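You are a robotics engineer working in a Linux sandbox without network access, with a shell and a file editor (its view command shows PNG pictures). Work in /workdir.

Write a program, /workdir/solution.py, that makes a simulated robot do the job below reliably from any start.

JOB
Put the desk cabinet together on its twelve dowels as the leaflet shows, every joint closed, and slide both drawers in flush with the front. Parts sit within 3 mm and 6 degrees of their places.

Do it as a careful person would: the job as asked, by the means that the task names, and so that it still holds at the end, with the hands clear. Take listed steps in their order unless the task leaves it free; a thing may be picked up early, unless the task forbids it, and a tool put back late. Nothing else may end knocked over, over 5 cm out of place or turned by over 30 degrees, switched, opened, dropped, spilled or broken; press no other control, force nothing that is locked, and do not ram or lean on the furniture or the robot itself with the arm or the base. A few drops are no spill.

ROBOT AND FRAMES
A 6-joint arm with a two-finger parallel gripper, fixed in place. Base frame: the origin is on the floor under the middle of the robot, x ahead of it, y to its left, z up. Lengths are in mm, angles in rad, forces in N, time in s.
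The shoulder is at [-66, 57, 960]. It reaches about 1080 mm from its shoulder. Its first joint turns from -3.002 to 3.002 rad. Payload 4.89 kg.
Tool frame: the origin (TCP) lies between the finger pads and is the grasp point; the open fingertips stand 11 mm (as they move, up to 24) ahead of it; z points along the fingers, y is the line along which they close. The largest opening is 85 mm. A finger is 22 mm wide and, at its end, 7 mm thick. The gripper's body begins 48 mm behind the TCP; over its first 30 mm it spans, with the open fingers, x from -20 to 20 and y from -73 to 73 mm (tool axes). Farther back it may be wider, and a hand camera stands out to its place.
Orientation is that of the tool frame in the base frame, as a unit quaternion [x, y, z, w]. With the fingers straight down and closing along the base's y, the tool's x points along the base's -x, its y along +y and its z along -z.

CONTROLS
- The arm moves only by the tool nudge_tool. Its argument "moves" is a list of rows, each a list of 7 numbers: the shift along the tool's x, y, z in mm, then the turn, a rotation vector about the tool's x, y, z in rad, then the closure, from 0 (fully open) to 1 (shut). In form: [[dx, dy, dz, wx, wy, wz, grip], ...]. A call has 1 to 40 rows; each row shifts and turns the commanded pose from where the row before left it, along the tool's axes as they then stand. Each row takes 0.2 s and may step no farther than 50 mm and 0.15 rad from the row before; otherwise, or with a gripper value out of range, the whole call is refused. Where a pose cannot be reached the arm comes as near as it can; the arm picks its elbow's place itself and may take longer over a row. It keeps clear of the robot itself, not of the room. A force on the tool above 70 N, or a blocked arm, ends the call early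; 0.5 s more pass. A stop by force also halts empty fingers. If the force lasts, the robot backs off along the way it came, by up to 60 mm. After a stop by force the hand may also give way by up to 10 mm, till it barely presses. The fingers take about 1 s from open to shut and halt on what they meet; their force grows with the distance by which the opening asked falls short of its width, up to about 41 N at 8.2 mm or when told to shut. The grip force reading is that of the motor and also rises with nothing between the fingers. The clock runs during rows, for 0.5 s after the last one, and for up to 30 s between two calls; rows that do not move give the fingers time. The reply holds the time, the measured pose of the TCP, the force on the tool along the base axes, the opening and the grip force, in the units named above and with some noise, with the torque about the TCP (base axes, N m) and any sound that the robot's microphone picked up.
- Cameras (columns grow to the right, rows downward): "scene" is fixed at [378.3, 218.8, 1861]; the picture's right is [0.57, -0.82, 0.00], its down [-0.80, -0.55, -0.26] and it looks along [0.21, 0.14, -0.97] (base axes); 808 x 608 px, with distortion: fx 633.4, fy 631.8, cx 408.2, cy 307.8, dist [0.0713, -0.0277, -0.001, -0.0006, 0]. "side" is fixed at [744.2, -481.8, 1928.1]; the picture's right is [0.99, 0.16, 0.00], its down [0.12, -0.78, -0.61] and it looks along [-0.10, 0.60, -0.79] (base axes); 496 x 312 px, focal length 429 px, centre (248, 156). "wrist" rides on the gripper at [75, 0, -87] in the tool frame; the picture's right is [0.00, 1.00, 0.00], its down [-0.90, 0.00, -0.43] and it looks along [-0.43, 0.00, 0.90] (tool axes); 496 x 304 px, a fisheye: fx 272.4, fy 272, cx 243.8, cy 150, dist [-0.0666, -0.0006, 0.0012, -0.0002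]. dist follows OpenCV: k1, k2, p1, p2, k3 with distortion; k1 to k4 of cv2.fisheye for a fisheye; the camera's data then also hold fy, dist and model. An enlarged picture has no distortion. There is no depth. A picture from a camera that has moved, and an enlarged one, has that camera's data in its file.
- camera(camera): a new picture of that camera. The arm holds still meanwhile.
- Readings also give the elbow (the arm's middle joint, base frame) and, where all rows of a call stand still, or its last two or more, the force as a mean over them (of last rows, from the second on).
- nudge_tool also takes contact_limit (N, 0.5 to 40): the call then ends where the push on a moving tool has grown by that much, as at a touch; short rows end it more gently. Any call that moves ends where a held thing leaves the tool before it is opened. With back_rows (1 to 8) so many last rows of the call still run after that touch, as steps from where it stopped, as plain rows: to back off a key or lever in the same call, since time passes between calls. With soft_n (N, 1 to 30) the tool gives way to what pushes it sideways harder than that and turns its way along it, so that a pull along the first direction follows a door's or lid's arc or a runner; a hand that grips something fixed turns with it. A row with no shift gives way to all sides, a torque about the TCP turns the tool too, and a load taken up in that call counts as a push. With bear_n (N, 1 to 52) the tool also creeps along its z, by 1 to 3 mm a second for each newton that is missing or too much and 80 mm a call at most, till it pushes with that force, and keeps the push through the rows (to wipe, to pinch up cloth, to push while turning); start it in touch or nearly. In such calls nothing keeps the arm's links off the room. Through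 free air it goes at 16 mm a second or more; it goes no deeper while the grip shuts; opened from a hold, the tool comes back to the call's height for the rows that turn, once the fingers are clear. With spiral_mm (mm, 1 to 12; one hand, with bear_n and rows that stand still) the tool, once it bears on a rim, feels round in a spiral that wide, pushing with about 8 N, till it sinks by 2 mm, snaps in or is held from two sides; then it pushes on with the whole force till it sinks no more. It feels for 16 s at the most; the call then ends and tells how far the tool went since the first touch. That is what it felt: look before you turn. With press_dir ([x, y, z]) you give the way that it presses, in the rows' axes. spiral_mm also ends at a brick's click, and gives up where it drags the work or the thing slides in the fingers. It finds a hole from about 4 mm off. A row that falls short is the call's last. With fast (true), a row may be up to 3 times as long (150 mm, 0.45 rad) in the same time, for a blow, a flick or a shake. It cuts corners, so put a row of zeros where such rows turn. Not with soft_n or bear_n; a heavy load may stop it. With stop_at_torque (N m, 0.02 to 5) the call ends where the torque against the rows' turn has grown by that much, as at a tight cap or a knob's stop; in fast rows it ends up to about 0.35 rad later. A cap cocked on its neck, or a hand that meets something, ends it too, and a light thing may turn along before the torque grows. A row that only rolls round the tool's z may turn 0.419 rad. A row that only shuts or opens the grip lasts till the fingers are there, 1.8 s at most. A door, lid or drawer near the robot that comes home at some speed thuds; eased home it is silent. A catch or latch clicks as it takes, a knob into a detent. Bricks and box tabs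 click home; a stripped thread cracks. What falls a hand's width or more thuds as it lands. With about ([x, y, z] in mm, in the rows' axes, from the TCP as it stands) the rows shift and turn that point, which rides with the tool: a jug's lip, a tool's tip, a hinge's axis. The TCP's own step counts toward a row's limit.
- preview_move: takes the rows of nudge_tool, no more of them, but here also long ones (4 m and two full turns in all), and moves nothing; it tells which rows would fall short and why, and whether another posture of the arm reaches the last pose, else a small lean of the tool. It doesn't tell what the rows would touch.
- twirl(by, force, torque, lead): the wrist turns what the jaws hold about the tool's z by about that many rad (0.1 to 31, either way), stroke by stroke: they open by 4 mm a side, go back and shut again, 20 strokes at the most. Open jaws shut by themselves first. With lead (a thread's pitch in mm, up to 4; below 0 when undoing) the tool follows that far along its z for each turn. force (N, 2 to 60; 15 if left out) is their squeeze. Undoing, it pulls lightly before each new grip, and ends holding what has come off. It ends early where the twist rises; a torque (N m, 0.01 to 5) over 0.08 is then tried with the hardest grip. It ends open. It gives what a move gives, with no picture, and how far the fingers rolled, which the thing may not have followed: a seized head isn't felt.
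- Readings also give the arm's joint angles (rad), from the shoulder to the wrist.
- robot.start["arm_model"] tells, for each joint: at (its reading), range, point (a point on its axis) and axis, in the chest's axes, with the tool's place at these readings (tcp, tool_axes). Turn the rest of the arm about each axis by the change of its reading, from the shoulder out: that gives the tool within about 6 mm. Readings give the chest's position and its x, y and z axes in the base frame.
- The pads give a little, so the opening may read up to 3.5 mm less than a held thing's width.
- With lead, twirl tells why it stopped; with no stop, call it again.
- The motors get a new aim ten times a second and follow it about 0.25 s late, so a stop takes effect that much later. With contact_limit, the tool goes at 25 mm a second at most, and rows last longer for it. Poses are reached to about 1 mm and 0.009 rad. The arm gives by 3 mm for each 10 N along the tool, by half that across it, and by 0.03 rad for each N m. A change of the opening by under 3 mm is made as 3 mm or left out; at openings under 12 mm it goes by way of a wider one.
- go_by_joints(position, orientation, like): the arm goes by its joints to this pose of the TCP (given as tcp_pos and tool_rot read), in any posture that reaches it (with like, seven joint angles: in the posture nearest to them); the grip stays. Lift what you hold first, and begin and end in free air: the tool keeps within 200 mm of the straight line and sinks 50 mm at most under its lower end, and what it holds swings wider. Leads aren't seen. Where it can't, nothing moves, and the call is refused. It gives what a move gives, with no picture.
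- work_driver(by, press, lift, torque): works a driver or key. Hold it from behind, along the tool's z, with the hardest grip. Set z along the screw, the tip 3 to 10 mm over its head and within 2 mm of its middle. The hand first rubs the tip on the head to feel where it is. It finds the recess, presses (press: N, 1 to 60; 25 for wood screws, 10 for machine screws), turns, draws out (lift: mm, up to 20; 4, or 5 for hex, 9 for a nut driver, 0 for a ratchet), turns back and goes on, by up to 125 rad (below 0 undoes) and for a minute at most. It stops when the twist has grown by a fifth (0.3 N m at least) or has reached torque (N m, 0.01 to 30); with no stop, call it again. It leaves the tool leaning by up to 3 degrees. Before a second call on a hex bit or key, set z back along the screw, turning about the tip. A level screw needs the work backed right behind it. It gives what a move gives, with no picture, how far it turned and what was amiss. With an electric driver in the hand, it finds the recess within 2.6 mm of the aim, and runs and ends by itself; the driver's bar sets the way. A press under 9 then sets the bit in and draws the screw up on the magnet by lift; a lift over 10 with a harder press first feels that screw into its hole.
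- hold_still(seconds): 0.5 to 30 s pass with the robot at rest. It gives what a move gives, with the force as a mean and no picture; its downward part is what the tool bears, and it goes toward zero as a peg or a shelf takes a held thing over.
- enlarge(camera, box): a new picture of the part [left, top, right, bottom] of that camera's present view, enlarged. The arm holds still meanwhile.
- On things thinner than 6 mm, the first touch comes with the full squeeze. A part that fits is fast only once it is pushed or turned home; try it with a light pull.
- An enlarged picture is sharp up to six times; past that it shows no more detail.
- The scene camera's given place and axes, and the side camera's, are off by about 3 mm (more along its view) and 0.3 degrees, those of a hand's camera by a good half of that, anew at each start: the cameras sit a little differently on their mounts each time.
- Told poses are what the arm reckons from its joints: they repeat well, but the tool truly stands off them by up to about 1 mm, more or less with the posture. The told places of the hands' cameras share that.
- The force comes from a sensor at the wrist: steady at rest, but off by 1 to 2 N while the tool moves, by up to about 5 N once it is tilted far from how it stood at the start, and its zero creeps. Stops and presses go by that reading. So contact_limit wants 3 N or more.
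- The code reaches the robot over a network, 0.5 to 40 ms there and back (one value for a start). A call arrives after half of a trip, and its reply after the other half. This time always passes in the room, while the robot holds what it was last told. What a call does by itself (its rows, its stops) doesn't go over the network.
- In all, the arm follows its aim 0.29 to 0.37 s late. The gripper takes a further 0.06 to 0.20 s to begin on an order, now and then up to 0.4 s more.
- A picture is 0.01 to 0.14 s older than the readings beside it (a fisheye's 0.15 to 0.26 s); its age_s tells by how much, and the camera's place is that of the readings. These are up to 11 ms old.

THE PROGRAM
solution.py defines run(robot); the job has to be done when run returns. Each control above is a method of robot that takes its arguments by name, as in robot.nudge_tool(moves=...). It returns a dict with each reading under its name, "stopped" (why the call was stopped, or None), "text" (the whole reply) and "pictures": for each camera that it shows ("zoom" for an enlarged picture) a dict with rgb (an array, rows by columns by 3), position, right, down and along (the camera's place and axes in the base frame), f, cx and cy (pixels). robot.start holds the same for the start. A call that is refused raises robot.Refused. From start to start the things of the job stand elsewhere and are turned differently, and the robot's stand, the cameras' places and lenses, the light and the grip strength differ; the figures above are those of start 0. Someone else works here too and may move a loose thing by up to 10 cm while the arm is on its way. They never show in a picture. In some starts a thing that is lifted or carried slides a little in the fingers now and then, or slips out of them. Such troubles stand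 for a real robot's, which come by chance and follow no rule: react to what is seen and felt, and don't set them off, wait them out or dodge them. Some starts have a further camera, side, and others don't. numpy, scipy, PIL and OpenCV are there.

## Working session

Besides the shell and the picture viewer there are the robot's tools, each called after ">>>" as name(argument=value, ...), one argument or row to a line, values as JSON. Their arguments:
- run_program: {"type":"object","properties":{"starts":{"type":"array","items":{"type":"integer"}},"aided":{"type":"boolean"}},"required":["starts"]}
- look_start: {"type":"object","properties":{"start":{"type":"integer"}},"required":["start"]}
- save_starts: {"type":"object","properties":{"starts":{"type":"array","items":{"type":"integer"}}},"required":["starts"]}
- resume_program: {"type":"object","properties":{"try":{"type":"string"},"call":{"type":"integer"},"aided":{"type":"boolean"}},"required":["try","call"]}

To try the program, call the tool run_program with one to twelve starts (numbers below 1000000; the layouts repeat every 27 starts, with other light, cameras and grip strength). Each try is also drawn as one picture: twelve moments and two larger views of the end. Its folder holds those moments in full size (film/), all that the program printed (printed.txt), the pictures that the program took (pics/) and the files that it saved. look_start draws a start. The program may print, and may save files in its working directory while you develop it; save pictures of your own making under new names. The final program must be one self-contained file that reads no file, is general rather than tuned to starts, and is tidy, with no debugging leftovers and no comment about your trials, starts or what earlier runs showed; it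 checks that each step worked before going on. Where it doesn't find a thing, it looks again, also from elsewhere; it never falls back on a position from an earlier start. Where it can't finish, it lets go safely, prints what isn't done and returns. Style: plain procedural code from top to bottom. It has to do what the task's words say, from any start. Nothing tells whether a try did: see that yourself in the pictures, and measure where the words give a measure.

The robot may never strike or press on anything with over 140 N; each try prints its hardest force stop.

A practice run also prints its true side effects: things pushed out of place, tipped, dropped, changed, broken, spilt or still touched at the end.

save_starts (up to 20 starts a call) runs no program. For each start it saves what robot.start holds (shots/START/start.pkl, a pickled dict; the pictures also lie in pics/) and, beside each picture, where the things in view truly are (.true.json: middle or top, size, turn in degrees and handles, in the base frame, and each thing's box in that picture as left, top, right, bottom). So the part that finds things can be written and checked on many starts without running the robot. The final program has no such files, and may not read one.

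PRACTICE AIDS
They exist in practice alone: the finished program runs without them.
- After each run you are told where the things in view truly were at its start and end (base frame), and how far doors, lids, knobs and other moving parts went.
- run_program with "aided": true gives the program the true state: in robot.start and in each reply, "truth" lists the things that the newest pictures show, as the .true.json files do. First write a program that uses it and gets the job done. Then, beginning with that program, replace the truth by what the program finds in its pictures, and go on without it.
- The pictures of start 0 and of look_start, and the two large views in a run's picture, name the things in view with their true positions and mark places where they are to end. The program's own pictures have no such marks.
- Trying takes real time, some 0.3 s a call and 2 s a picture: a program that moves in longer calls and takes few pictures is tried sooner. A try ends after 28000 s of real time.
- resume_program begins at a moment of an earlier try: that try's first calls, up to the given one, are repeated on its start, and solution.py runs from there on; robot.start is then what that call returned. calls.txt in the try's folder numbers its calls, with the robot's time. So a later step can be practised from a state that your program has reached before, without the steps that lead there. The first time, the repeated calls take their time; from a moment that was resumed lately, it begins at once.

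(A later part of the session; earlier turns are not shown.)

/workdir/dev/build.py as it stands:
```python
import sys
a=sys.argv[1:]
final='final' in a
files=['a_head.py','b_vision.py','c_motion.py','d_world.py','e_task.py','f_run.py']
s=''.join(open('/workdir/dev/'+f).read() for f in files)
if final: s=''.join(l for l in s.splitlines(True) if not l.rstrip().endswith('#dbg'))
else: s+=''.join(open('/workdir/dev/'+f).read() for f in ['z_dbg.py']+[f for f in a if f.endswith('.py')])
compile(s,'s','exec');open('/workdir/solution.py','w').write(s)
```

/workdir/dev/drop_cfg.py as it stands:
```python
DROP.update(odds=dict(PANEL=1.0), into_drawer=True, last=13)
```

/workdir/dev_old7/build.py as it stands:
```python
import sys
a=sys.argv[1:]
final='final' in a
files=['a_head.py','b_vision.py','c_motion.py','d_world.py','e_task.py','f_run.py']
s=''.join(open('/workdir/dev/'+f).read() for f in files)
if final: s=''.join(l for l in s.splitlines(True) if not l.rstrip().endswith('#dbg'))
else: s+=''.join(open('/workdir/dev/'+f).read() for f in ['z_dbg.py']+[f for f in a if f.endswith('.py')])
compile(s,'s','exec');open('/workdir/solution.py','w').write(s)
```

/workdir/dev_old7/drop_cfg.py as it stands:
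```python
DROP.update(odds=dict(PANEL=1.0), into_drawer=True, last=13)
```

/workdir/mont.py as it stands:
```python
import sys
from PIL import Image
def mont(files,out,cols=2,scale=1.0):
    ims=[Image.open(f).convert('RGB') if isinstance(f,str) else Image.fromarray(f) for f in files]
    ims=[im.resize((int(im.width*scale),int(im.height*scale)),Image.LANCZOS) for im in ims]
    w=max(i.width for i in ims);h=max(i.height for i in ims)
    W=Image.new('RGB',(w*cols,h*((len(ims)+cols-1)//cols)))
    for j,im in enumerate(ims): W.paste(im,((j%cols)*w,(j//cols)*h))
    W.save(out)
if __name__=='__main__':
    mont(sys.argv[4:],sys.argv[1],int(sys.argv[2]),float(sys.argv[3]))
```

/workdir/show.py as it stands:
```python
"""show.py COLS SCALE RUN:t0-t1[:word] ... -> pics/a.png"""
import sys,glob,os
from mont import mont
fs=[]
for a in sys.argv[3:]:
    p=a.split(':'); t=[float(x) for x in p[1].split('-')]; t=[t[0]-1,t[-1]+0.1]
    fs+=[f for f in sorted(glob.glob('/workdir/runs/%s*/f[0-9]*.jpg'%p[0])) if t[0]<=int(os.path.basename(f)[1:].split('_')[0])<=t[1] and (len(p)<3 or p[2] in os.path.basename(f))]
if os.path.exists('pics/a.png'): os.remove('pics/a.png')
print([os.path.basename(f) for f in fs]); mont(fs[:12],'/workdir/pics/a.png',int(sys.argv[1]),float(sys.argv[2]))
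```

>>> resume_program(
  try="023_start13",
  call=289,
  aided=true,
)

```text
start 13: the program ran to its end; ended at 2875 s after 795 calls; force stops 0; side effects: none; picture: runs/029_start13/film.png
truly, at the start (base frame, mm): cabinet base middle [783.0, 275.0, 750.0], turned -49.0 degrees; beech dowel middle [437.0, 345.0, 762.0], turned -38.0 degrees; beech dowel middle [468.0, 321.0, 762.0], turned -38.0 degrees; beech dowel middle [499.0, 296.0, 762.0], turned -38.0 degrees; beech dowel middle [531.0, 271.0, 762.0], turned -38.0 degrees; beech dowel middle [461.0, 377.0, 762.0], turned -38.0 degrees; beech dowel middle [493.0, 352.0, 762.0], turned -38.0 degrees; beech dowel middle [524.0, 327.0, 762.0], turned -38.0 degrees; beech dowel middle [556.0, 302.0, 762.0], turned -38.0 degrees; beech dowel middle [486.0, 408.0, 762.0], turned -38.0 degrees; beech dowel middle [518.0, 383.0, 762.0], turned -38.0 degrees; beech dowel middle [549.0, 359.0, 762.0], turned -38.0 degrees; beech dowel middle [580.0, 334.0, 762.0], turned -38.0 degrees; cabinet upright middle [683.0, 137.0, 770.0], turned -112.0 degrees; cabinet upright middle [773.0, 60.0, 770.0], turned -46.0 degrees; cabinet upright middle [949.0, -23.0, 770.0], turned -60.0 degrees
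truly, at the end (base frame, mm): cabinet base middle [780.0, 278.0, 750.0], turned -49.0 degrees; beech dowel middle [524.0, 327.0, 762.0], turned -38.0 degrees; beech dowel middle [556.0, 302.0, 762.0], turned -38.0 degrees; beech dowel middle [486.0, 408.0, 762.0], turned -38.0 degrees; beech dowel middle [518.0, 383.0, 762.0], turned -38.0 degrees; beech dowel middle [549.0, 359.0, 762.0], turned -38.0 degrees; beech dowel middle [580.0, 334.0, 762.0], turned -38.0 degrees; cabinet upright middle [780.0, 278.0, 791.0], turned -49.0 degrees; cabinet upright middle [710.0, 359.0, 791.0], turned -49.0 degrees; cabinet upright middle [852.0, 196.0, 791.0], turned -49.0 degrees; thin back panel middle [912.0, 60.0, 747.0], turned 52.0 degrees; yellow drawer middle [898.0, 49.0, 769.0], turned -38.0 degrees; thin back panel middle [786.0, 355.0, 786.0], turned 131.0 degrees; teal drawer middle [929.0, -108.0, 769.0], turned 41.0 degrees; cabinet top middle [610.0, 475.0, 762.0], turned -53.0 degrees; slotted holder middle [377.0, 477.0, 751.0], turned -51.0 degrees
[545] TEST drop back panel 2 at [935.9 164.4 884.8]
[551] back panel: the back panel 2 slipped in the fingers
[2479] back panel: no way was found to take the back panel 2
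[2504] TEST drop back panel 1 at [890.7  60.1 885.2]
[2518] back panel: the back panel 1 slipped in the fingers
[2772] back panel: no way was found to take the back panel 2
[2787] back panel: no way was found to take the back panel 2
[2802] back panel: no way was found to take the back panel 2
[2817] back panel: no way was found to take the back panel 2
[2832] back panel: no way was found to take the back panel 2
[2846] back panel: no way was found to take the back panel 2
[2860] back panel: no way was found to take the back panel 2
[2875] Not done: back panel, upper dowel, upper dowel, upper dowel, upper dowel, upper dowel, upper dowel, top, drawer, drawer, put the rack back, check the drawers, clear the hand
[2875] TRUE beech dowel 6 ['22']
[2875] TRUE cabinet base (-0 -0 10 y-0 t0)
[2875] TRUE cabinet top (-260 3 22 y-4 t0)
[2875] TRUE cabinet upright (-107 1 51 y-0 t0) (-0 -0 51 y-0 t0) (109 -0 51 y-0 t0)
[2875] TRUE slotted holder (-416 -171 11 y-2 t0)
[2875] TRUE teal drawer (388 -143 29 y90 t0)
[2875] TRUE thin back panel (-54 55 46 y-0 t0) (251 -45 7 y-79 t90)
[2875] TRUE yellow drawer (250 -63 29 y11 t0)
```

```bash
cd /workdir; grep -n -E '!!!!|=== step|inspected|look (rack|drawer)|move |pick |tip out|shove' runs/029*/log.txt | cut -c1-170 | head -150
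```

```text
1:[515] === step 12 back panel (-54.0,) real 2 cpu 0
2:[515] pick back panel 2 lean 20 room 7.4 [22.2  0.  67.4]  
3:[524]   look rack [ 1.1  0.5 -0.2] 3 0.85
4:[524]   look rack [ 1.1  0.5 -0.2] 3 0.85
10:[545] !!!! TEST drop back panel 2 at [935.9 164.4 884.8]
11:[551] !!!! back panel: the back panel 2 slipped in the fingers
25:[584]     inspected back panel 2 [944.1 150.9 747.8] [  0.2 100.   -1.8] 0.84 0.71 [73, 73, 63, 63, 25, 25, 73, 73]
33:[592] move drawer 1 from [937.5 146.9 740.1] to [900.   60.  740.1] [0. 0. 1.] None
34:[592] pick drawer 1 lean 0 room 8.0 [  0.  -51.5  68. ]  
35:[599]   look drawer 1 [ 0.5 -0.  -0.3] 3 0.91
36:[599]   look drawer 1 [ 0.5 -0.  -0.3] 3 0.9
41:[614] pick drawer 1 lean 60 room 5.1 [-20.8 -51.5  59. ]  
42:[620]   look drawer 1 [0.4 0.3 0.1] -6 0.69
43:[620]   look drawer 1 [0.4 0.3 0.1] -6 0.69
44:[620]   look drawer 1 [5.2 7.  0.1] 15 0.68
46:[627] tip out drawer 1 at [420.  480.  819.7] lean 58
62:[699]     inspected back panel 2 [907.4  62.4 747.9] [  0.9 100.   -2.5] 0.82 0.78 [79, 79, 79, 79, 79, 79, 3, 3]
63:[699] pick drawer 1 lean 60 room 5.1 [-20.8 -51.5  59. ]  
64:[704]   look drawer 1 [ 0.8 -0.4  0.2] 10 0.71
65:[704]   look drawer 1 [ 0.8 -1.6  0. ] -9 0.71
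66:[704]   look drawer 1 [4.5 3.9 0.2] -21 0.65
68:[710] tip out drawer 1 at [420.  500.  819.7] lean 58
84:[777]     inspected back panel 2 [908.3  62.8 747.5] [  0.5 100.   -1.8] 0.79 0.75 [74, 74, 74, 74, 74, 42, 42, 74]
85:[777] pick drawer 1 lean 60 room 5.1 [-20.8 -51.5  59. ]  
86:[783]   look drawer 1 [ 0.3 -1.   0.1] -8 0.71
87:[783]   look drawer 1 [ 0.3 -1.   0.1] -8 0.7
88:[783]   look drawer 1 [5.  5.7 0.1] 9 0.69
90:[789] tip out drawer 1 at [420.  500.  819.7] lean 57
106:[864]     inspected back panel 2 [908.9  61.4 747.6] [  1.4 100.   -0.8] 0.8 0.64 [64, 64, 64, 25, 25, 25, 25, 64]
107:[878]     inspected back panel 2 [535.8 416.6 783.4] [-74.6 -21.   63.2] 0.37 0.37 [-50, -50, 4, 4, -40, -40, -36, -36]
108:[889]     inspected back panel 2 [362.9 380.5 734.3] [ 0.9 99.7  7.4] 0.37 0.37 [7, 7]
115:[917]     inspected back panel 2 [481.6 390.2 775.4] [-5.1 78.7 61.5] 0.22 0.22 [-42, -43, -40, -60]
116:[917] pick drawer 1 lean 60 room 5.1 [-20.8 -51.5  59. ]  
117:[923]   look drawer 1 [0.8 0.1 0.4] 17 0.71
118:[923]   look drawer 1 [ 1.  -1.   0.2] 1 0.69
119:[923]   look drawer 1 [ 1.  -1.   0.2] 1 0.69
121:[930] tip out drawer 1 at [420.  500.  819.7] lean 58
137:[995]     inspected back panel 2 [909.9  61.5 747.5] [  0.9 100.   -0.2] 0.83 0.57 [59, 58, 58, 20, 20, 34, 34, 3]
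138:[1009]     inspected back panel 2 [542.1 414.1 777. ] [-60.8 -20.1 -76.8] 0.38 0.38 [-4, -4, 9, 9, -3, -3, -11, -11]
143:[1037]     inspected back panel 2 [491.5 394.6 771.8] [-14.3  87.3  46.7] 0.32 0.32 [-13, -10]
144:[1048]     inspected back panel 2 [329.  414.7 733.3] [  0.6 100.   -1.1] 0.29 0.29 [-38, -38, -31, -31, -37, -37, -24, -24]
145:[1060]     inspected back panel 2 [861.9  44.4 797.1] [-90.8  -3.3  41.8] 0.19 0.19 [-35]
175:[1118]     inspected back panel 2 [909.9  61.8 747.7] [  1.2 100.   -1.7] 0.8 0.65 [65, 65, 65, 65, 32, 32, 32, 32]
176:[1130]     inspected back panel 2 [1172.7 -343.5  776.2] [-80.5  16.2  57.1] 0.27 0.27 [-66, -66, -40, -40, -17, -17, -73, -73]
177:[1142]     inspected back panel 2 [1195.2 -285.1  793.9] [-13.   -5.5  99. ] 0.21 0.21 [-35, -35]
178:[1157]     inspected back panel 2 [548.3 411.6 769. ] [-47.1 -19.5  86. ] 0.35 0.35 [-53, -53, -2, -2, -1, -1, -34, -34]
211:[1260]     inspected back panel 2 [1123.6 -331.3  791.2] [20.9 -4.  97.7] 0.22 0.22 [-38, -38, -46, -46, -59, -59, -42, -42]
212:[1260] pick drawer 1 lean 60 room 5.1 [-20.8 -51.5  59. ]  
213:[1267]   look drawer 1 [ 1.  -1.   0.2] -5 0.7
214:[1267]   look drawer 1 [ 1.  -1.3  0.1] -9 0.7
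215:[1267]   look drawer 1 [5.7 5.3 0.1] 7 0.69
217:[1273] tip out drawer 1 at [420.  500.  819.7] lean 57
232:[1338]     inspected back panel 2 [911.7  60.2 747.6] [  0.3 100.    0.3] 0.85 0.54 [53, 53, 53, 53, 53, 18, 18, 21]
233:[1352]     inspected back panel 2 [548.3 408.6 777.4] [-75.3 -21.1  62.3] 0.35 0.35 [-40, -40, -55, -55, 0, 0, -7, -7]
240:[1380]     inspected back panel 2 [502.1 399.5 750.8] [-1.5 99.7  8.1] 0.31 0.27 [-8, -18]
241:[1391]     inspected back panel 2 [322.1 374.9 773.3] [ 4.9  0.1 99.9] 0.26 0.26 [-35, -35, -33, -33, -37, -37]
242:[1403]     inspected back panel 2 [906.4  37.6 751.2] [35.8 93.  -8.5] 0.32 0.23 [-34, -4, -15]
273:[1471]     inspected back panel 2 [911.8  60.4 747.7] [  0.8 100.    0.2] 0.85 0.53 [52, 31, 52, 52, 31, 31, 30, 30]
274:[1483]     inspected back panel 2 [1162.7 -311.6  785.4] [-99.6   4.3   8.1] 0.14 0.14 [-59, -59, -67, -67, -74, -74, -74, -74]
275:[1498]     inspected back panel 2 [544.  418.4 768.3] [-26.3 -13.   95.6] 0.21 0.21 [-54, -54, -54, -54, -41, -41, -42, -42]
276:[1510]     inspected back panel 2 [1086.8  135.3  741.2] [ 0.1 99.5 10.4] 0.36 0.28 [1, 1, -9, -9, 2, 2, -15, -15]
308:[1620]     inspected back panel 2 [364.6 787.7 759.5] [ 0.1 28.  96. ] 0.28 0.28 [-35, -35, -23, -23]
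309:[1636]     inspected back panel 2 [1124.2 -326.7  781.4] [-51.1  -3.1  85.9] 0.26 0.26 [-49, -49, -26, -26, -46, -46, -42, -42]
310:[1652]     inspected back panel 2 [528.6 421.7 774.8] [  1.9 -27.3  96.2] 0.44 0.44 [30, 30, -3]
311:[1662]     inspected back panel 2 [911.8  60.4 747.5] [  0.4 100.    0.4] 0.85 0.53 [52, 52, 52, 52, 52, 52, 52, -8]
325:[1690]     inspected back panel 2 [911.9  60.  747.7] [  0.6 100.    0.5] 0.85 0.52 [52, 52, 52, 33, 33, 17, 17, 17]
326:[1704]     inspected back panel 2 [545.6 411.4 775.2] [-64.5 -20.3  73.7] 0.34 0.34 [-43, -43, -35, -35, -43, -43, -4, -4]
333:[1733]     inspected back panel 2 [326.2 368.7 776.4] [ 4.8 -1.7 99.9] 0.26 0.26 [-39, -39, -30, -30, -39, -39]
334:[1743]     inspected back panel 2 [512.1 405.  727.3] [ 9.2 89.9 42.9] 0.57 0.57 [42, -35]
335:[1754]     inspected back panel 2 [889.4  51.4 748.6] [ -0.6 100.   -2.2] 0.47 0.47 [-39, -10, -41, -41, 20]
366:[1819]     inspected back panel 2 [911.8  60.4 747.8] [  0.7 100.    0.4] 0.85 0.53 [52, 31, 52, 52, 26, 26, 26, 26]
367:[1831]     inspected back panel 2 [1179.5 -351.6  769. ] [-81.4   4.2  58. ] 0.31 0.31 [-65, -65, -52, -52, -37, -37, -10, -10]
368:[1846]     inspected back panel 2 [547.  411.8 770.8] [-52.1 -19.8  83. ] 0.36 0.36 [-53, -53, -21, -21, -46, -46, 4, 4]
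369:[1858]     inspected back panel 2 [1090.6  133.8  737.5] [-4.3 98.9 13.9] 0.29 0.19 [-27, -27, -13, -13, -8, -8, -5, -5]
402:[1969]     inspected back panel 2 [1124.8 -330.4  791.9] [ 7.1 -1.8 99.7] 0.2 0.2 [-46, -46, -56, -56, -69, -69, -46, -46]
403:[1983]     inspected back panel 2 [357.9 772.4 771.7] [ 0.5 28.  96. ] 0.26 0.26 [-40, -40, -29, -29]
404:[1993]     inspected back panel 2 [527.2 424.  774.3] [  2.  -25.3  96.7] 0.45 0.45 [32, 32, 0]
405:[2003]     inspected back panel 2 [658.7 496.6 742.4] [ 2.4 94.1 33.7] 0.58 0.47 [13, 13, 42, 22, 17, -46, -46]
406:[2003] move drawer 2 from [1093.7  131.6  740.1] to [ 920.  -100.   740.1] [0. 0. 1.] None
407:[2003] pick drawer 2 lean 40 room 6.5 [-15.4 -51.5  62.4]  
408:[2009]   look drawer 2 [ 0.2  0.1 -0. ] -3 0.82
409:[2009]   look drawer 2 [ 0.2  0.1 -0. ] -3 0.82
414:[2030] pick drawer 2 lean 60 room 5.1 [-20.8 -51.5  59. ]  
415:[2036]   look drawer 2 [ 1.8 -0.4  1. ] -10 0.72
416:[2036]   look drawer 2 [ 1.8 -0.3  0.9] -6 0.72
417:[2036]   look drawer 2 [ 1.8 -0.2  0.9] -4 0.72
419:[2042] tip out drawer 2 at [440.  500.  819.7] lean 58
438:[2114]     inspected back panel 2 [911.8  60.4 747.7] [  0.5 100.    0. ] 0.85 0.53 [52, 52, 31, 18, 18, 19, 19, 8]
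439:[2128]     inspected back panel 2 [543.2 414.6 772.9] [-77.2 -19.8  60.4] 0.39 0.39 [-49, -49, -7, -7, 12, 12, -31, -31]
449:[2160]     inspected back panel 2 [286.4 407.3 774.2] [-0.1 -5.3 99.9] 0.25 0.25 [-37, -37, -40, -40, -40, -40, -40, -40]
450:[2171]     inspected back panel 2 [320.7 374.7 776. ] [ 7.6 -0.4 99.7] 0.25 0.25 [-43, -43, -37, -37]
451:[2182]     inspected back panel 2 [904.7  39.7 751.9] [ 32.2  94.1 -10.7] 0.37 0.23 [-33, 2, -24, -24]
452:[2196]     inspected back panel 2 [493.6 394.4 769.5] [-15.9  86.2  48.2] 0.33 0.33 [-32, -35, -34, -34, -6, -51]
485:[2255]     inspected back panel 2 [911.9  60.3 747.7] [  0.5 100.    0.3] 0.85 0.52 [51, 51, 51, 31, 31, 12, 12, -4]
486:[2267]     inspected back panel 2 [1162.  -313.6  797.3] [-81.2   9.6  57.5] 0.3 0.3 [-64, -64, -12, -12, -66, -66, -47, -47]
487:[2282]     inspected back panel 2 [549.8 410.5 767.6] [-46.2 -20.2  86.4] 0.32 0.32 [-45, -45, -41, -41, -40, -40, -9, -9]
488:[2293]     inspected back panel 2 [651.6 562.  760.1] [-58.6 -25.2 -77. ] 0.29 0.29 [-17, -17, -41, -41, -58, -58, -56, -56]
518:[2398]     inspected back panel 2 [283.3 403.2 744.7] [ -0.3 -19.2  98.1] 0.5 0.5 [46, 46, 27, 27, -22, -22, -44, -44]
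519:[2409]     inspected back panel 2 [362.5 785.2 760.6] [ 0.5 27.3 96.2] 0.27 0.27 [-34, -34, -26, -26]
520:[2425]     inspected back panel 2 [1119.3 -325.7  797.1] [67.5 -1.5 73.8] 0.26 0.26 [-30, -30, -61, -61, -45, -45, -21, -21]
521:[2441]     inspected back panel 2 [512.8 402.1 732.4] [-0.2 95.5 29.7] 0.56 0.56 [30, 30, 41, -16, -49, -4]
530:[2446] move rack from [1059.9  -64.7  740.1] to [380.  480.  740.1] [0. 0. 1.] None
531:[2446] pick rack lean 20 room 8.0 [ 0.  45.4 28.6]  
532:[2457]   look rack [ 0.3  1.  -0. ] 1 0.83
533:[2457]   look rack [ 0.3  1.  -0. ] 1 0.83
538:[2479] !!!! back panel: no way was found to take the back panel 2
547:[2494] pick back panel 1 lean 0 room 7.9 [ 0.   0.  68.9]  
548:[2499]   look rack [-1.3 -1.6  0.4] -1 0.6
549:[2499]   look rack [-1.2 -1.5  0.4] -2 0.74
550:[2499]   look rack [-1.2 -1.5  0.4] -2 0.74
553:[2504] !!!! TEST drop back panel 1 at [890.7  60.1 885.2]
554:[2518] !!!! back panel: the back panel 1 slipped in the fingers
573:[2559]     inspected back panel 1 [924.5  42.  796.8] [-6.4 99.8 -1.6] 0.65 0.65 [111, 111, 111, 111, 111, 111, 111, 111]
574:[2570]     inspected back panel 1 [467.7 272.5 748.1] [ 1.3 96.8 25. ] 0.44 0.44 [25, 12]
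575:[2580]     inspected back panel 1 [319.5 422.3 735.1] [-0.3 99.9 -4.4] 0.3 0.3 [-18, -18]
576:[2592]     inspected back panel 1 [888.6  73.  766.4] [-64.8 -11.9 -75.3] 0.29 0.29 [-69, -13, -13, -51]
589:[2632]     inspected back panel 1 [594.1 100.9 746.1] [  0.7  -1.4 100. ] 0.38 0.38 [7, 7, 11, 11, 12, 12, -15, -15]
599:[2639] move back panel 1 from [890.9  45.4 797.3] to [419.7 469.2 790.6] [-1.  0.  0.] rack
600:[2639] pick back panel 1 lean 46 room 8.5 [-10.8  17.2  33.8]  pinch
607:[2659]   look rack [ 0.7 -0.4  0.3] 1 0.89
608:[2659]   look rack [ 0.7 -0.4  0.3] 1 0.89
614:[2690] pick back panel 1 lean 60 room 7.9 [-11.9   0.   65.7]  
615:[2700]   look rack [-2.6  0.7  0.8] -18 0.64
616:[2700]   look rack [-2.4 -0.3 -0.4] -32 0.64
617:[2700]   look rack [-2.4  0.3  0.3] -25 0.63
636:[2764] === step 13 back panel (54.0,) real 2105 cpu 594
645:[2772] !!!! back panel: no way was found to take the back panel 2
662:[2787] !!!! back panel: no way was found to take the back panel 2
679:[2802] !!!! back panel: no way was found to take the back panel 2
696:[2817] !!!! back panel: no way was found to take the back panel 2
713:[2832] !!!! back panel: no way was found to take the back panel 2
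730:[2846] !!!! back panel: no way was found to take the back panel 2
747:[2860] !!!! back panel: no way was found to take the back panel 2
756:[2875] !!!! Not done: back panel, upper dowel, upper dowel, upper dowel, upper dowel, upper dowel, upper dowel, top, drawer, drawer, put the rack back, check the draw
757:[2875] !!!! TRUE beech dowel 6 ['22']
758:[2875] !!!! TRUE cabinet base (-0 -0 10 y-0 t0)
759:[2875] !!!! TRUE cabinet top (-260 3 22 y-4 t0)
760:[2875] !!!! TRUE cabinet upright (-107 1 51 y-0 t0) (-0 -0 51 y-0 t0) (109 -0 51 y-0 t0)
761:[2875] !!!! TRUE slotted holder (-416 -171 11 y-2 t0)
762:[2875] !!!! TRUE teal drawer (388 -143 29 y90 t0)
763:[2875] !!!! TRUE thin back panel (-54 55 46 y-0 t0) (251 -45 7 y-79 t90)
764:[2875] !!!! TRUE yellow drawer (250 -63 29 y11 t0)
```

View /workdir/runs/029_start13/film.png

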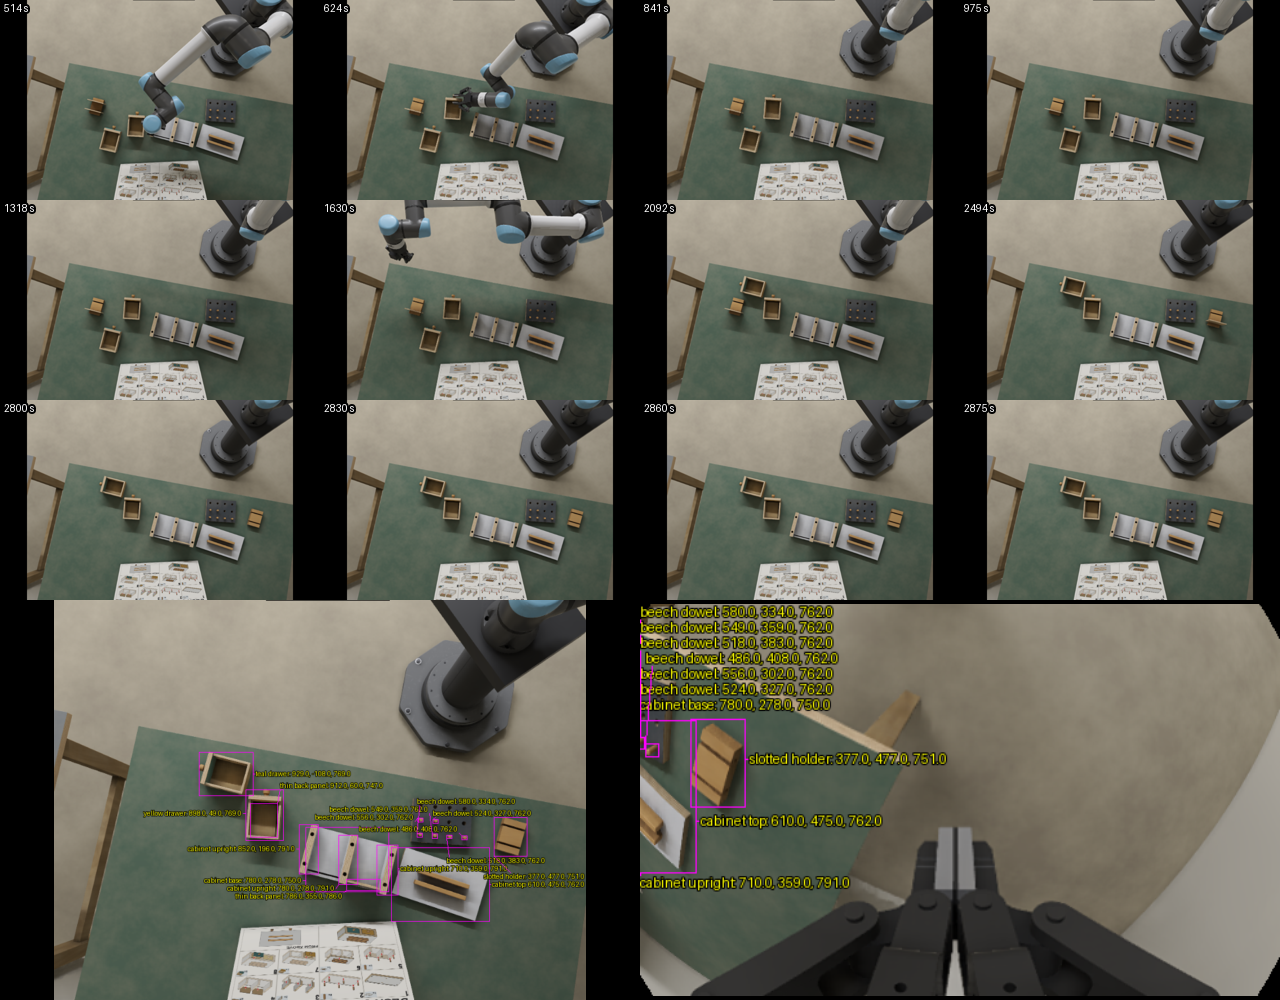

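```bash
cd /workdir; sed -n '41,50p;614,636p' runs/029*/log.txt | cut -c1-200; python3 show.py 3 0.5 029:584-584:inspect 029:699-699:inspect 029:2700-2700:rack 029:2499-2499:rack
```

```text
[614] pick drawer 1 lean 60 room 5.1 [-20.8 -51.5  59. ]  
[620]   look drawer 1 [0.4 0.3 0.1] -6 0.69
[620]   look drawer 1 [0.4 0.3 0.1] -6 0.69
[620]   look drawer 1 [5.2 7.  0.1] 15 0.68
[625]   gripped 12.0 [-1.2  1.3  0.3]
[627] tip out drawer 1 at [420.  480.  819.7] lean 58
[663]   in hand drawer 1 [1.2 0.  0.5] [  1.8 -12.1   0.3] 0.58
[663]   in hand drawer 1 [0.1 0.4 0.7] [  0.8 -52.8  -0. ] 0.87
[678]   check leaflet [-0.2 -1.3 -2.8] 0.98
[678]   check top [-0.3  0.5 -1.6] 0.94
[2690] pick back panel 1 lean 60 room 7.9 [-11.9   0.   65.7]  
[2700]   look rack [-2.6  0.7  0.8] -18 0.64
[2700]   look rack [-2.4 -0.3 -0.4] -32 0.64
[2700]   look rack [-2.4  0.3  0.3] -25 0.63
[2700]     in rack back panel 1 [18.   0.4  0.7] [25.1  0.3  2. ] 0.49
[2700]     in rack back panel 1 [8.9 0.2 0.6] [22.9  0.1  3.5] 0.68
[2700]     rack alone 0.89 76
[2700]   rack and panels [-2.3 -0.3 -0.5] 0.79
[2700]   seat back panel 1 [-0.4  0.1 -0. ] [-0.3 -0.7 -3.2] 0.71
[2705]   gripped 3.9 [-0.5  1.5  0.9]
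[2706] square up at [320.  560.  740.1] lean 0 [ 0.   0.  68.9]
[2715]   stands at 5.9
[2722]   stood anew [ 0.9 -0.4  0.1] [4.  4.3 2. ] 0.85
[2740]   in hand back panel 1 [ 0.  -0.1  0.2] [-0.1 -2.4  0.1] 0.9
[2740]   look base [-1.   0.3 -0.9] -1 0.76
[2740]   look base [-0.9  0.2 -0.9] -1 0.75
[2740]   look base [-0.9  0.2 -0.9] -1 0.75
[2740]   base alone [-0.1  0.2  0.1] 2 0.9
[2740]   seat upright 2 [ 0.1 -0.3  0.1] [ 7.1 -0.9  0.4] 0.75
[2740]   seat upright 3 [ 0.2 -0.3 -0. ] [0.8 0.6 1.7] 0.88
[2756]   lowered 0.1 [ 0.2 -0. ]
[2763]   pressed -0.08
[2764] === step 13 back panel (54.0,) real 2105 cpu 594
['f0583_005_inspect_back_panel_2.jpg', 'f0583_006_inspect_back_panel_2.jpg', 'f0698_013_inspect_back_panel_2.jpg', 'f0698_014_inspect_back_panel_2.jpg', 'f2699_281_rack.jpg', 'f2498_259_rack.jpg']
```

View /workdir/pics/a.png

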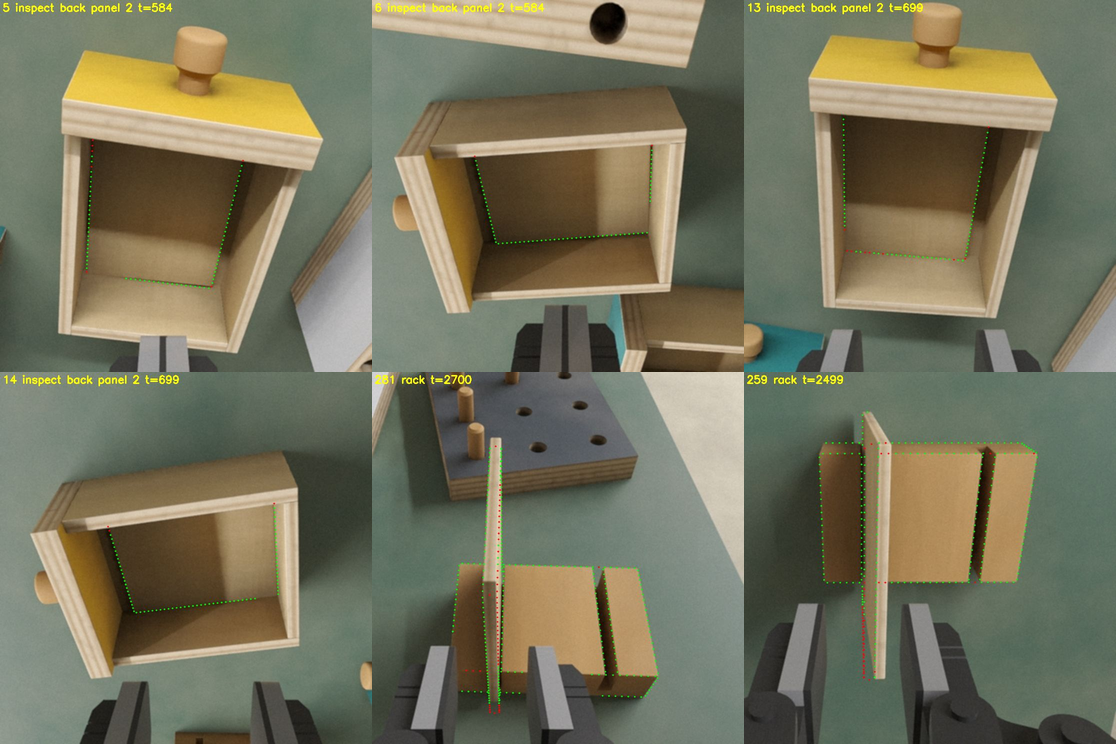

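```bash
cd /workdir; echo 'DROP.update(seed=1)' > dev/drop_cfg.py; python3 dev/build.py t_drop.py
```

```text
(no output)
```

>>> run_program(
  starts=[30,34,36,39],
  aided=true,
)

```text
start 30: the program ran to its end; ended at 1153 s after 634 calls; force stops 0; side effects: none; picture: runs/030_start30/film.png
truly, at the start (base frame, mm): cabinet base middle [690.0, 381.0, 750.0], turned 36.0 degrees; beech dowel middle [369.0, 532.0, 762.0], turned -24.0 degrees; beech dowel middle [405.0, 515.0, 762.0], turned -24.0 degrees; beech dowel middle [442.0, 499.0, 762.0], turned -24.0 degrees; beech dowel middle [478.0, 483.0, 762.0], turned -24.0 degrees; beech dowel middle [385.0, 568.0, 762.0], turned -24.0 degrees; beech dowel middle [421.0, 552.0, 762.0], turned -24.0 degrees; beech dowel middle [458.0, 536.0, 762.0], turned -24.0 degrees; beech dowel middle [495.0, 520.0, 762.0], turned -24.0 degrees; beech dowel middle [401.0, 605.0, 762.0], turned -24.0 degrees; beech dowel middle [437.0, 589.0, 762.0], turned -24.0 degrees; beech dowel middle [474.0, 573.0, 762.0], turned -24.0 degrees; beech dowel middle [511.0, 557.0, 762.0], turned -24.0 degrees; cabinet upright middle [805.0, 263.0, 770.0], turned -54.0 degrees; cabinet upright middle [847.0, 167.0, 770.0], turned -63.0 degrees; cabinet upright middle [870.0, 26.0, 770.0], turned -122.0 degrees
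truly, at the end (base frame, mm): cabinet base middle [689.0, 380.0, 750.0], turned 36.0 degrees; beech dowel middle [624.0, 284.0, 764.0], turned -21.0 degrees; beech dowel middle [578.0, 349.0, 764.0], turned -65.0 degrees; beech dowel middle [712.0, 347.0, 764.0], turned -54.0 degrees; beech dowel middle [665.0, 412.0, 764.0], turned -21.0 degrees; beech dowel middle [799.0, 411.0, 764.0], turned -43.0 degrees; beech dowel middle [752.0, 476.0, 764.0], turned -54.0 degrees; beech dowel middle [624.0, 284.0, 817.0], turned -54.0 degrees; beech dowel middle [577.0, 349.0, 817.0], turned -22.0 degrees; beech dowel middle [711.0, 348.0, 817.0], turned -54.0 degrees; beech dowel middle [664.0, 412.0, 817.0], turned -116.0 degrees; beech dowel middle [799.0, 411.0, 817.0], turned -54.0 degrees; beech dowel middle [752.0, 476.0, 817.0], turned -24.0 degrees; cabinet upright middle [688.0, 380.0, 791.0], turned -144.0 degrees; cabinet upright middle [601.0, 316.0, 791.0], turned -144.0 degrees; cabinet upright middle [776.0, 444.0, 791.0], turned -144.0 degrees
[64] TEST drop dowel 12 at [561.7 378.1 873.1]
[71] lower dowel: the dowel 12 slipped in the fingers
[143] TEST drop dowel 11 at [563.2 372.3 873.1]
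[150] lower dowel: the dowel 11 slipped in the fingers
[729] TEST drop dowel 3 at [619.7 460.5 890.6]
[735] upper dowel: the dowel 3 slipped in the fingers
[1015] TEST drop teal drawer at [884.3 214.4 957. ]
[1021] drawer: the teal drawer slipped in the fingers
[1153] The cabinet is together and both drawers are in.
[1153] TRUE beech dowel 12 ['24', '77']
[1153] TRUE cabinet base (0 -0 10 y0 t0)
[1153] TRUE cabinet upright (-109 -0 51 y0 t0) (-1 1 51 y0 t0) (108 1 51 y0 t0)

start 34: the program ran to its end; ended at 2038 s after 1023 calls; force stops 0; side effects: none; picture: runs/030_start34/film.png
truly, at the start (base frame, mm): cabinet base middle [783.0, 402.0, 750.0], turned -33.0 degrees; beech dowel middle [445.0, 519.0, 762.0], turned -41.0 degrees; beech dowel middle [475.0, 493.0, 762.0], turned -41.0 degrees; beech dowel middle [506.0, 466.0, 762.0], turned -41.0 degrees; beech dowel middle [536.0, 440.0, 762.0], turned -41.0 degrees; beech dowel middle [471.0, 549.0, 762.0], turned -41.0 degrees; beech dowel middle [502.0, 523.0, 762.0], turned -41.0 degrees; beech dowel middle [532.0, 497.0, 762.0], turned -41.0 degrees; beech dowel middle [562.0, 471.0, 762.0], turned -41.0 degrees; beech dowel middle [498.0, 579.0, 762.0], turned -41.0 degrees; beech dowel middle [528.0, 553.0, 762.0], turned -41.0 degrees; beech dowel middle [558.0, 527.0, 762.0], turned -41.0 degrees; beech dowel middle [588.0, 501.0, 762.0], turned -41.0 degrees; cabinet upright middle [603.0, 366.0, 770.0], turned 10.0 degrees; cabinet upright middle [972.0, -79.0, 770.0], turned 51.0 degrees; cabinet upright middle [814.0, 146.0, 770.0], turned -83.0 degrees
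truly, at the end (base frame, mm): cabinet base middle [783.0, 405.0, 750.0], turned -32.0 degrees; cabinet upright middle [783.0, 405.0, 791.0], turned -32.0 degrees; cabinet upright middle [875.0, 348.0, 791.0], turned 148.0 degrees; cabinet upright middle [692.0, 462.0, 791.0], turned -32.0 degrees; thin back panel middle [766.0, 480.0, 786.0], turned 148.0 degrees; yellow drawer middle [726.0, 417.0, 790.0], turned -32.0 degrees; thin back panel middle [859.0, 423.0, 786.0], turned -32.0 degrees; teal drawer middle [819.0, 361.0, 790.0], turned -32.0 degrees; cabinet top middle [783.0, 405.0, 843.0], turned -32.0 degrees
[82] TEST drop dowel 10 at [671.3 490.5 873.2]
[88] lower dowel: the dowel 10 slipped in the fingers
[327] TEST drop dowel 6 at [892.1 374.4 872.5]
[333] lower dowel: the dowel 6 slipped in the fingers
[477] TEST drop upright 2 at [871.1 255.6 900.8]
[485] outer upright: the upright 2 slipped in the fingers
[699] outer upright: the upright 2 stands 13.5 mm proud
[776] TEST drop back panel 2 at [853.  278.5 908.5]
[783] back panel: the back panel 2 slipped in the fingers
[845] back panel: the rack slipped in the fingers
[1071] back panel: the back panel 1 slipped in the fingers
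[1244] TEST drop dowel 5 at [637.4 484.6 890.5]
[1250] upper dowel: the dowel 5 slipped in the fingers
[1420] TEST drop dowel 2 at [676.7 490.1 890.1]
[1426] upper dowel: the dowel 2 slipped in the fingers
[1514] upper dowel: the dowel 4 is not in the dowel block
[1824] TEST drop teal drawer at [1070.4  170.4  931. ]
[1829] drawer: the teal drawer slipped in the fingers
[2038] The cabinet is together and both drawers are in.
[2038] TRUE beech dowel 12 ['24', '77']
[2038] TRUE cabinet base (0 0 10 y-0 t0)
[2038] TRUE cabinet upright (-107 0 51 y-0 t0) (0 0 51 y-0 t0) (108 0 51 y-0 t0)

start 36: the program ran to its end; ended at 575 s after 312 calls; force stops 0; side effects: none; picture: runs/030_start36/film.png
truly, at the start (base frame, mm): cabinet base middle [648.0, 381.0, 750.0], turned 107.0 degrees; beech dowel middle [440.0, 622.0, 762.0], turned -39.0 degrees; beech dowel middle [471.0, 597.0, 762.0], turned -39.0 degrees; beech dowel middle [502.0, 572.0, 762.0], turned -39.0 degrees; beech dowel middle [533.0, 547.0, 762.0], turned -39.0 degrees; beech dowel middle [465.0, 653.0, 762.0], turned -39.0 degrees; beech dowel middle [496.0, 628.0, 762.0], turned -39.0 degrees; beech dowel middle [527.0, 603.0, 762.0], turned -39.0 degrees; beech dowel middle [558.0, 578.0, 762.0], turned -39.0 degrees; beech dowel middle [490.0, 684.0, 762.0], turned -39.0 degrees; beech dowel middle [521.0, 659.0, 762.0], turned -39.0 degrees; beech dowel middle [552.0, 634.0, 762.0], turned -39.0 degrees; beech dowel middle [583.0, 609.0, 762.0], turned -39.0 degrees; cabinet upright middle [753.0, 247.0, 770.0], turned -52.0 degrees; cabinet upright middle [769.0, 195.0, 770.0], turned -48.0 degrees; cabinet upright middle [903.0, 456.0, 770.0], turned 101.0 degrees
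truly, at the end (base frame, mm): cabinet base middle [648.0, 381.0, 750.0], turned 107.0 degrees; beech dowel middle [641.0, 266.0, 764.0], turned -73.0 degrees; beech dowel middle [465.0, 653.0, 762.0], turned -39.0 degrees; beech dowel middle [496.0, 628.0, 762.0], turned -39.0 degrees; beech dowel middle [655.0, 496.0, 764.0], turned -43.0 degrees; beech dowel middle [579.0, 473.0, 764.0], turned -43.0 degrees; beech dowel middle [490.0, 684.0, 762.0], turned -39.0 degrees; beech dowel middle [521.0, 659.0, 762.0], turned -39.0 degrees; beech dowel middle [552.0, 634.0, 762.0], turned -39.0 degrees; beech dowel middle [583.0, 609.0, 762.0], turned -39.0 degrees; cabinet upright middle [705.0, 303.0, 782.0], turned 122.0 degrees; cabinet upright middle [648.0, 381.0, 791.0], turned -73.0 degrees; cabinet upright middle [903.0, 456.0, 770.0], turned 101.0 degrees; thin back panel middle [908.0, 22.0, 780.0], turned -68.0 degrees; yellow drawer middle [921.0, 287.0, 769.0], turned -55.0 degrees; thin back panel middle [954.0, 40.0, 780.0], turned -68.0 degrees
[198] TEST drop dowel 12 at [572.3 450.4 873.4]
[204] lower dowel: the dowel 12 slipped in the fingers
[402] TEST drop upright 1 at [716.4 263.1 898.2]
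[408] outer upright: the upright 1 slipped in the fingers
[473] outer upright: the upright 1 is not where it was seen
[513] outer upright: no way was found to take the upright 1
[526] outer upright: no way was found to take the upright 1
[538] outer upright: no way was found to take the upright 1
[550] outer upright: no way was found to take the upright 1
[562] outer upright: no way was found to take the upright 1
[574] Not done: outer upright, outer upright, make room for the drawers, back panel, back panel, upper dowel, upper dowel, upper dowel, upper dowel, upper dowel, upper dowel, top, drawer, drawer, put the rack back, check the drawers, clear the hand
[574] TRUE beech dowel 12 ['22', '24']
[574] TRUE cabinet base (-0 -0 10 y0 t0)
[574] TRUE cabinet upright (-0 -0 51 y0 t0) (-91 -32 42 y15 t116) (-1 -266 30 y-6 t0)

start 39: the program ran to its end; ended at 1623 s after 817 calls; force stops 0; side effects: none; picture: runs/030_start39/film.png
truly, at the start (base frame, mm): cabinet base middle [746.0, 231.0, 750.0], turned 55.0 degrees; beech dowel middle [445.0, 389.0, 762.0], turned -44.0 degrees; beech dowel middle [474.0, 362.0, 762.0], turned -44.0 degrees; beech dowel middle [503.0, 334.0, 762.0], turned -44.0 degrees; beech dowel middle [532.0, 306.0, 762.0], turned -44.0 degrees; beech dowel middle [473.0, 418.0, 762.0], turned -44.0 degrees; beech dowel middle [502.0, 391.0, 762.0], turned -44.0 degrees; beech dowel middle [530.0, 363.0, 762.0], turned -44.0 degrees; beech dowel middle [559.0, 335.0, 762.0], turned -44.0 degrees; beech dowel middle [501.0, 447.0, 762.0], turned -44.0 degrees; beech dowel middle [529.0, 419.0, 762.0], turned -44.0 degrees; beech dowel middle [558.0, 392.0, 762.0], turned -44.0 degrees; beech dowel middle [587.0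, 364.0, 762.0], turned -44.0 degrees; cabinet upright middle [795.0, 65.0, 770.0], turned -8.0 degrees; cabinet upright middle [859.0, -3.0, 770.0], turned -41.0 degrees; cabinet upright middle [903.0, -56.0, 770.0], turned -26.0 degrees
truly, at the end (base frame, mm): cabinet base middle [734.0, 231.0, 750.0], turned 55.0 degrees; cabinet upright middle [733.0, 231.0, 791.0], turned -126.0 degrees; cabinet upright middle [671.0, 143.0, 791.0], turned -125.0 degrees; cabinet upright middle [796.0, 319.0, 791.0], turned 54.0 degrees; thin back panel middle [657.0, 219.0, 786.0], turned 55.0 degrees; yellow drawer middle [718.0, 175.0, 790.0], turned 54.0 degrees; thin back panel middle [722.0, 306.0, 786.0], turned -125.0 degrees; teal drawer middle [782.0, 263.0, 790.0], turned 54.0 degrees; cabinet top middle [733.0, 231.0, 843.0], turned 54.0 degrees
[64] TEST drop dowel 12 at [717.2 120.2 872.2]
[72] lower dowel: the dowel 12 slipped in the fingers
[165] TEST drop dowel 11 at [590.  256.7 872.6]
[171] lower dowel: the dowel 11 slipped in the fingers
[257] TEST drop dowel 10 at [779.  207.7 872.8]
[264] lower dowel: the dowel 10 slipped in the fingers
[537] TEST drop upright 3 at [849.6  38.1 912.6]
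[543] outer upright: the upright 3 slipped in the fingers
[806] TEST drop back panel 1 at [900.  -60.  908.4]
[810] back panel: the back panel 1 slipped in the fingers
[967] TEST drop dowel 4 at [528.7 433.1 889.6]
[972] upper dowel: the dowel 4 slipped in the fingers
[1186] TEST drop top at [607.3 426.  919.2]
[1193] top: the top slipped in the fingers
[1428] TEST drop teal drawer at [896.1  72.4 950.4]
[1436] drawer: the teal drawer slipped in the fingers
[1623] The cabinet is together and both drawers are in.
[1623] TRUE beech dowel 12 ['24', '77']
[1623] TRUE cabinet base (0 -0 10 y1 t0)
[1623] TRUE cabinet upright (-108 -0 51 y1 t0) (-1 1 51 y-0 t0) (108 1 51 y-0 t180)
```

```bash
cd /workdir; grep -n -E '!!!!|=== step|inspected|look upright|move |pick |tip out|shove|check upright' runs/030_start36/log.txt | cut -c1-170 | sed -n '/step 9/,$p' | head -70; python3 show.py 3 0.5 030_start36:408-515
```

```text
164:[390] === step 9 outer upright (-108.0,) real 348 cpu 20
165:[390] pick upright 1 lean 0 room 8.0 [ 0.   0.  58.9]  
166:[396]   look upright 1 [ 0.4  0.1 -0.2] 1 0.92
167:[396]   look upright 1 [ 0.4  0.1 -0.2] 1 0.92
169:[402] !!!! TEST drop upright 1 at [716.4 263.1 898.2]
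171:[408] !!!! outer upright: the upright 1 slipped in the fingers
179:[420]   check upright 3 [0.1 0.  0.1] 0.9
183:[440]     inspected upright 1 [704.4 304.6 784.3] [ 0.4 94.8 31.9] 0.64 0.64 [17, 128, -21, 53, -50, -26, -69, -72]
187:[458]     inspected upright 1 [696.  292.2 809.1] [-97.2   2.2  23.6] 0.2 0.2 [-106, -96, -46, -56, -77, -53, -42, -73]
195:[465]   check upright 1 [-0.2 -0.9 -0.4] 0.75
196:[465]   check upright 3 [0.1 0.1 0.1] 0.9
197:[465] move upright 1 from [689.3 328.7 774.7] to [744.1 225.5 805.4] [-1.  0.  0.] None
198:[465] pick upright 1 lean 62 room 5.6 [-15.7  10.4  30. ]  pinch
199:[473]   look upright 1 [-0.6  0.2  0.3] 10 0.27
200:[473]   look upright 1 [-2.1 -0.6  0.2] 19 0.27
201:[473]   look upright 1 [1.4 1.5 0.3] 8 0.25
202:[473] !!!! outer upright: the upright 1 is not where it was seen
210:[487]   check upright 3 [0.1 0.  0.1] 0.9
214:[506]     inspected upright 1 [704.9 303.3 783.2] [ 0.  89.  45.7] 0.84 0.84 [183, 183, 133, 132, -35, -37, -65, -88]
222:[513]   check upright 1 [-0.7  0.1  1.1] 0.85
223:[513]   check upright 3 [0.1 0.1 0.1] 0.9
224:[513] !!!! outer upright: no way was found to take the upright 1
232:[524]   check upright 1 [-0.8  0.1  1.2] 0.84
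233:[524]   check upright 3 [0.1 0.  0.1] 0.9
241:[526]   check upright 1 [-0.7  0.1  1.1] 0.85
242:[526]   check upright 3 [0.1 0.  0.1] 0.9
243:[526] !!!! outer upright: no way was found to take the upright 1
251:[536]   check upright 1 [-0.7  0.1  1.1] 0.85
252:[536]   check upright 3 [0.1 0.  0. ] 0.9
260:[538]   check upright 1 [-0.7  0.1  1.1] 0.85
261:[538]   check upright 3 [0.  0.  0.1] 0.9
262:[538] !!!! outer upright: no way was found to take the upright 1
270:[548]   check upright 1 [-0.7  0.1  1.2] 0.84
271:[548]   check upright 3 [0.1 0.  0.1] 0.9
279:[550]   check upright 1 [-0.8  0.1  1.2] 0.85
280:[550]   check upright 3 [0.1 0.1 0.1] 0.9
281:[550] !!!! outer upright: no way was found to take the upright 1
289:[560]   check upright 1 [-0.7  0.1  1. ] 0.85
290:[560]   check upright 3 [0.2 0.1 0. ] 0.9
298:[562]   check upright 1 [-0.7  0.1  1.1] 0.84
299:[562]   check upright 3 [ 0.1  0.1 -0. ] 0.9
300:[562] !!!! outer upright: no way was found to take the upright 1
308:[573]   check upright 1 [-0.7  0.1  1.1] 0.85
309:[573]   check upright 3 [0.1 0.  0.1] 0.9
310:[574] !!!! Not done: outer upright, outer upright, make room for the drawers, back panel, back panel, upper dowel, upper dowel, upper dowel, upper dowel, upper dowel,
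311:[574] !!!! TRUE beech dowel 12 ['22', '24']
312:[574] !!!! TRUE cabinet base (-0 -0 10 y0 t0)
313:[574] !!!! TRUE cabinet upright (-0 -0 51 y0 t0) (-91 -32 42 y15 t116) (-1 -266 30 y-6 t0)
['f0421_031_guess_upright_1.jpg', 'f0439_032_inspect_upright_1.jpg', 'f0439_033_inspect_upright_1.jpg', 'f0444_034_guess_upright_1.jpg', 'f0457_035_inspect_upright_1.jpg', 'f0457_036_inspect_upright_1.jpg', 'f0473_037_upright_1.jpg', 'f0488_038_guess_upright_1.jpg', 'f0506_039_inspect_upright_1.jpg', 'f0506_040_inspect_upright_1.jpg']
```

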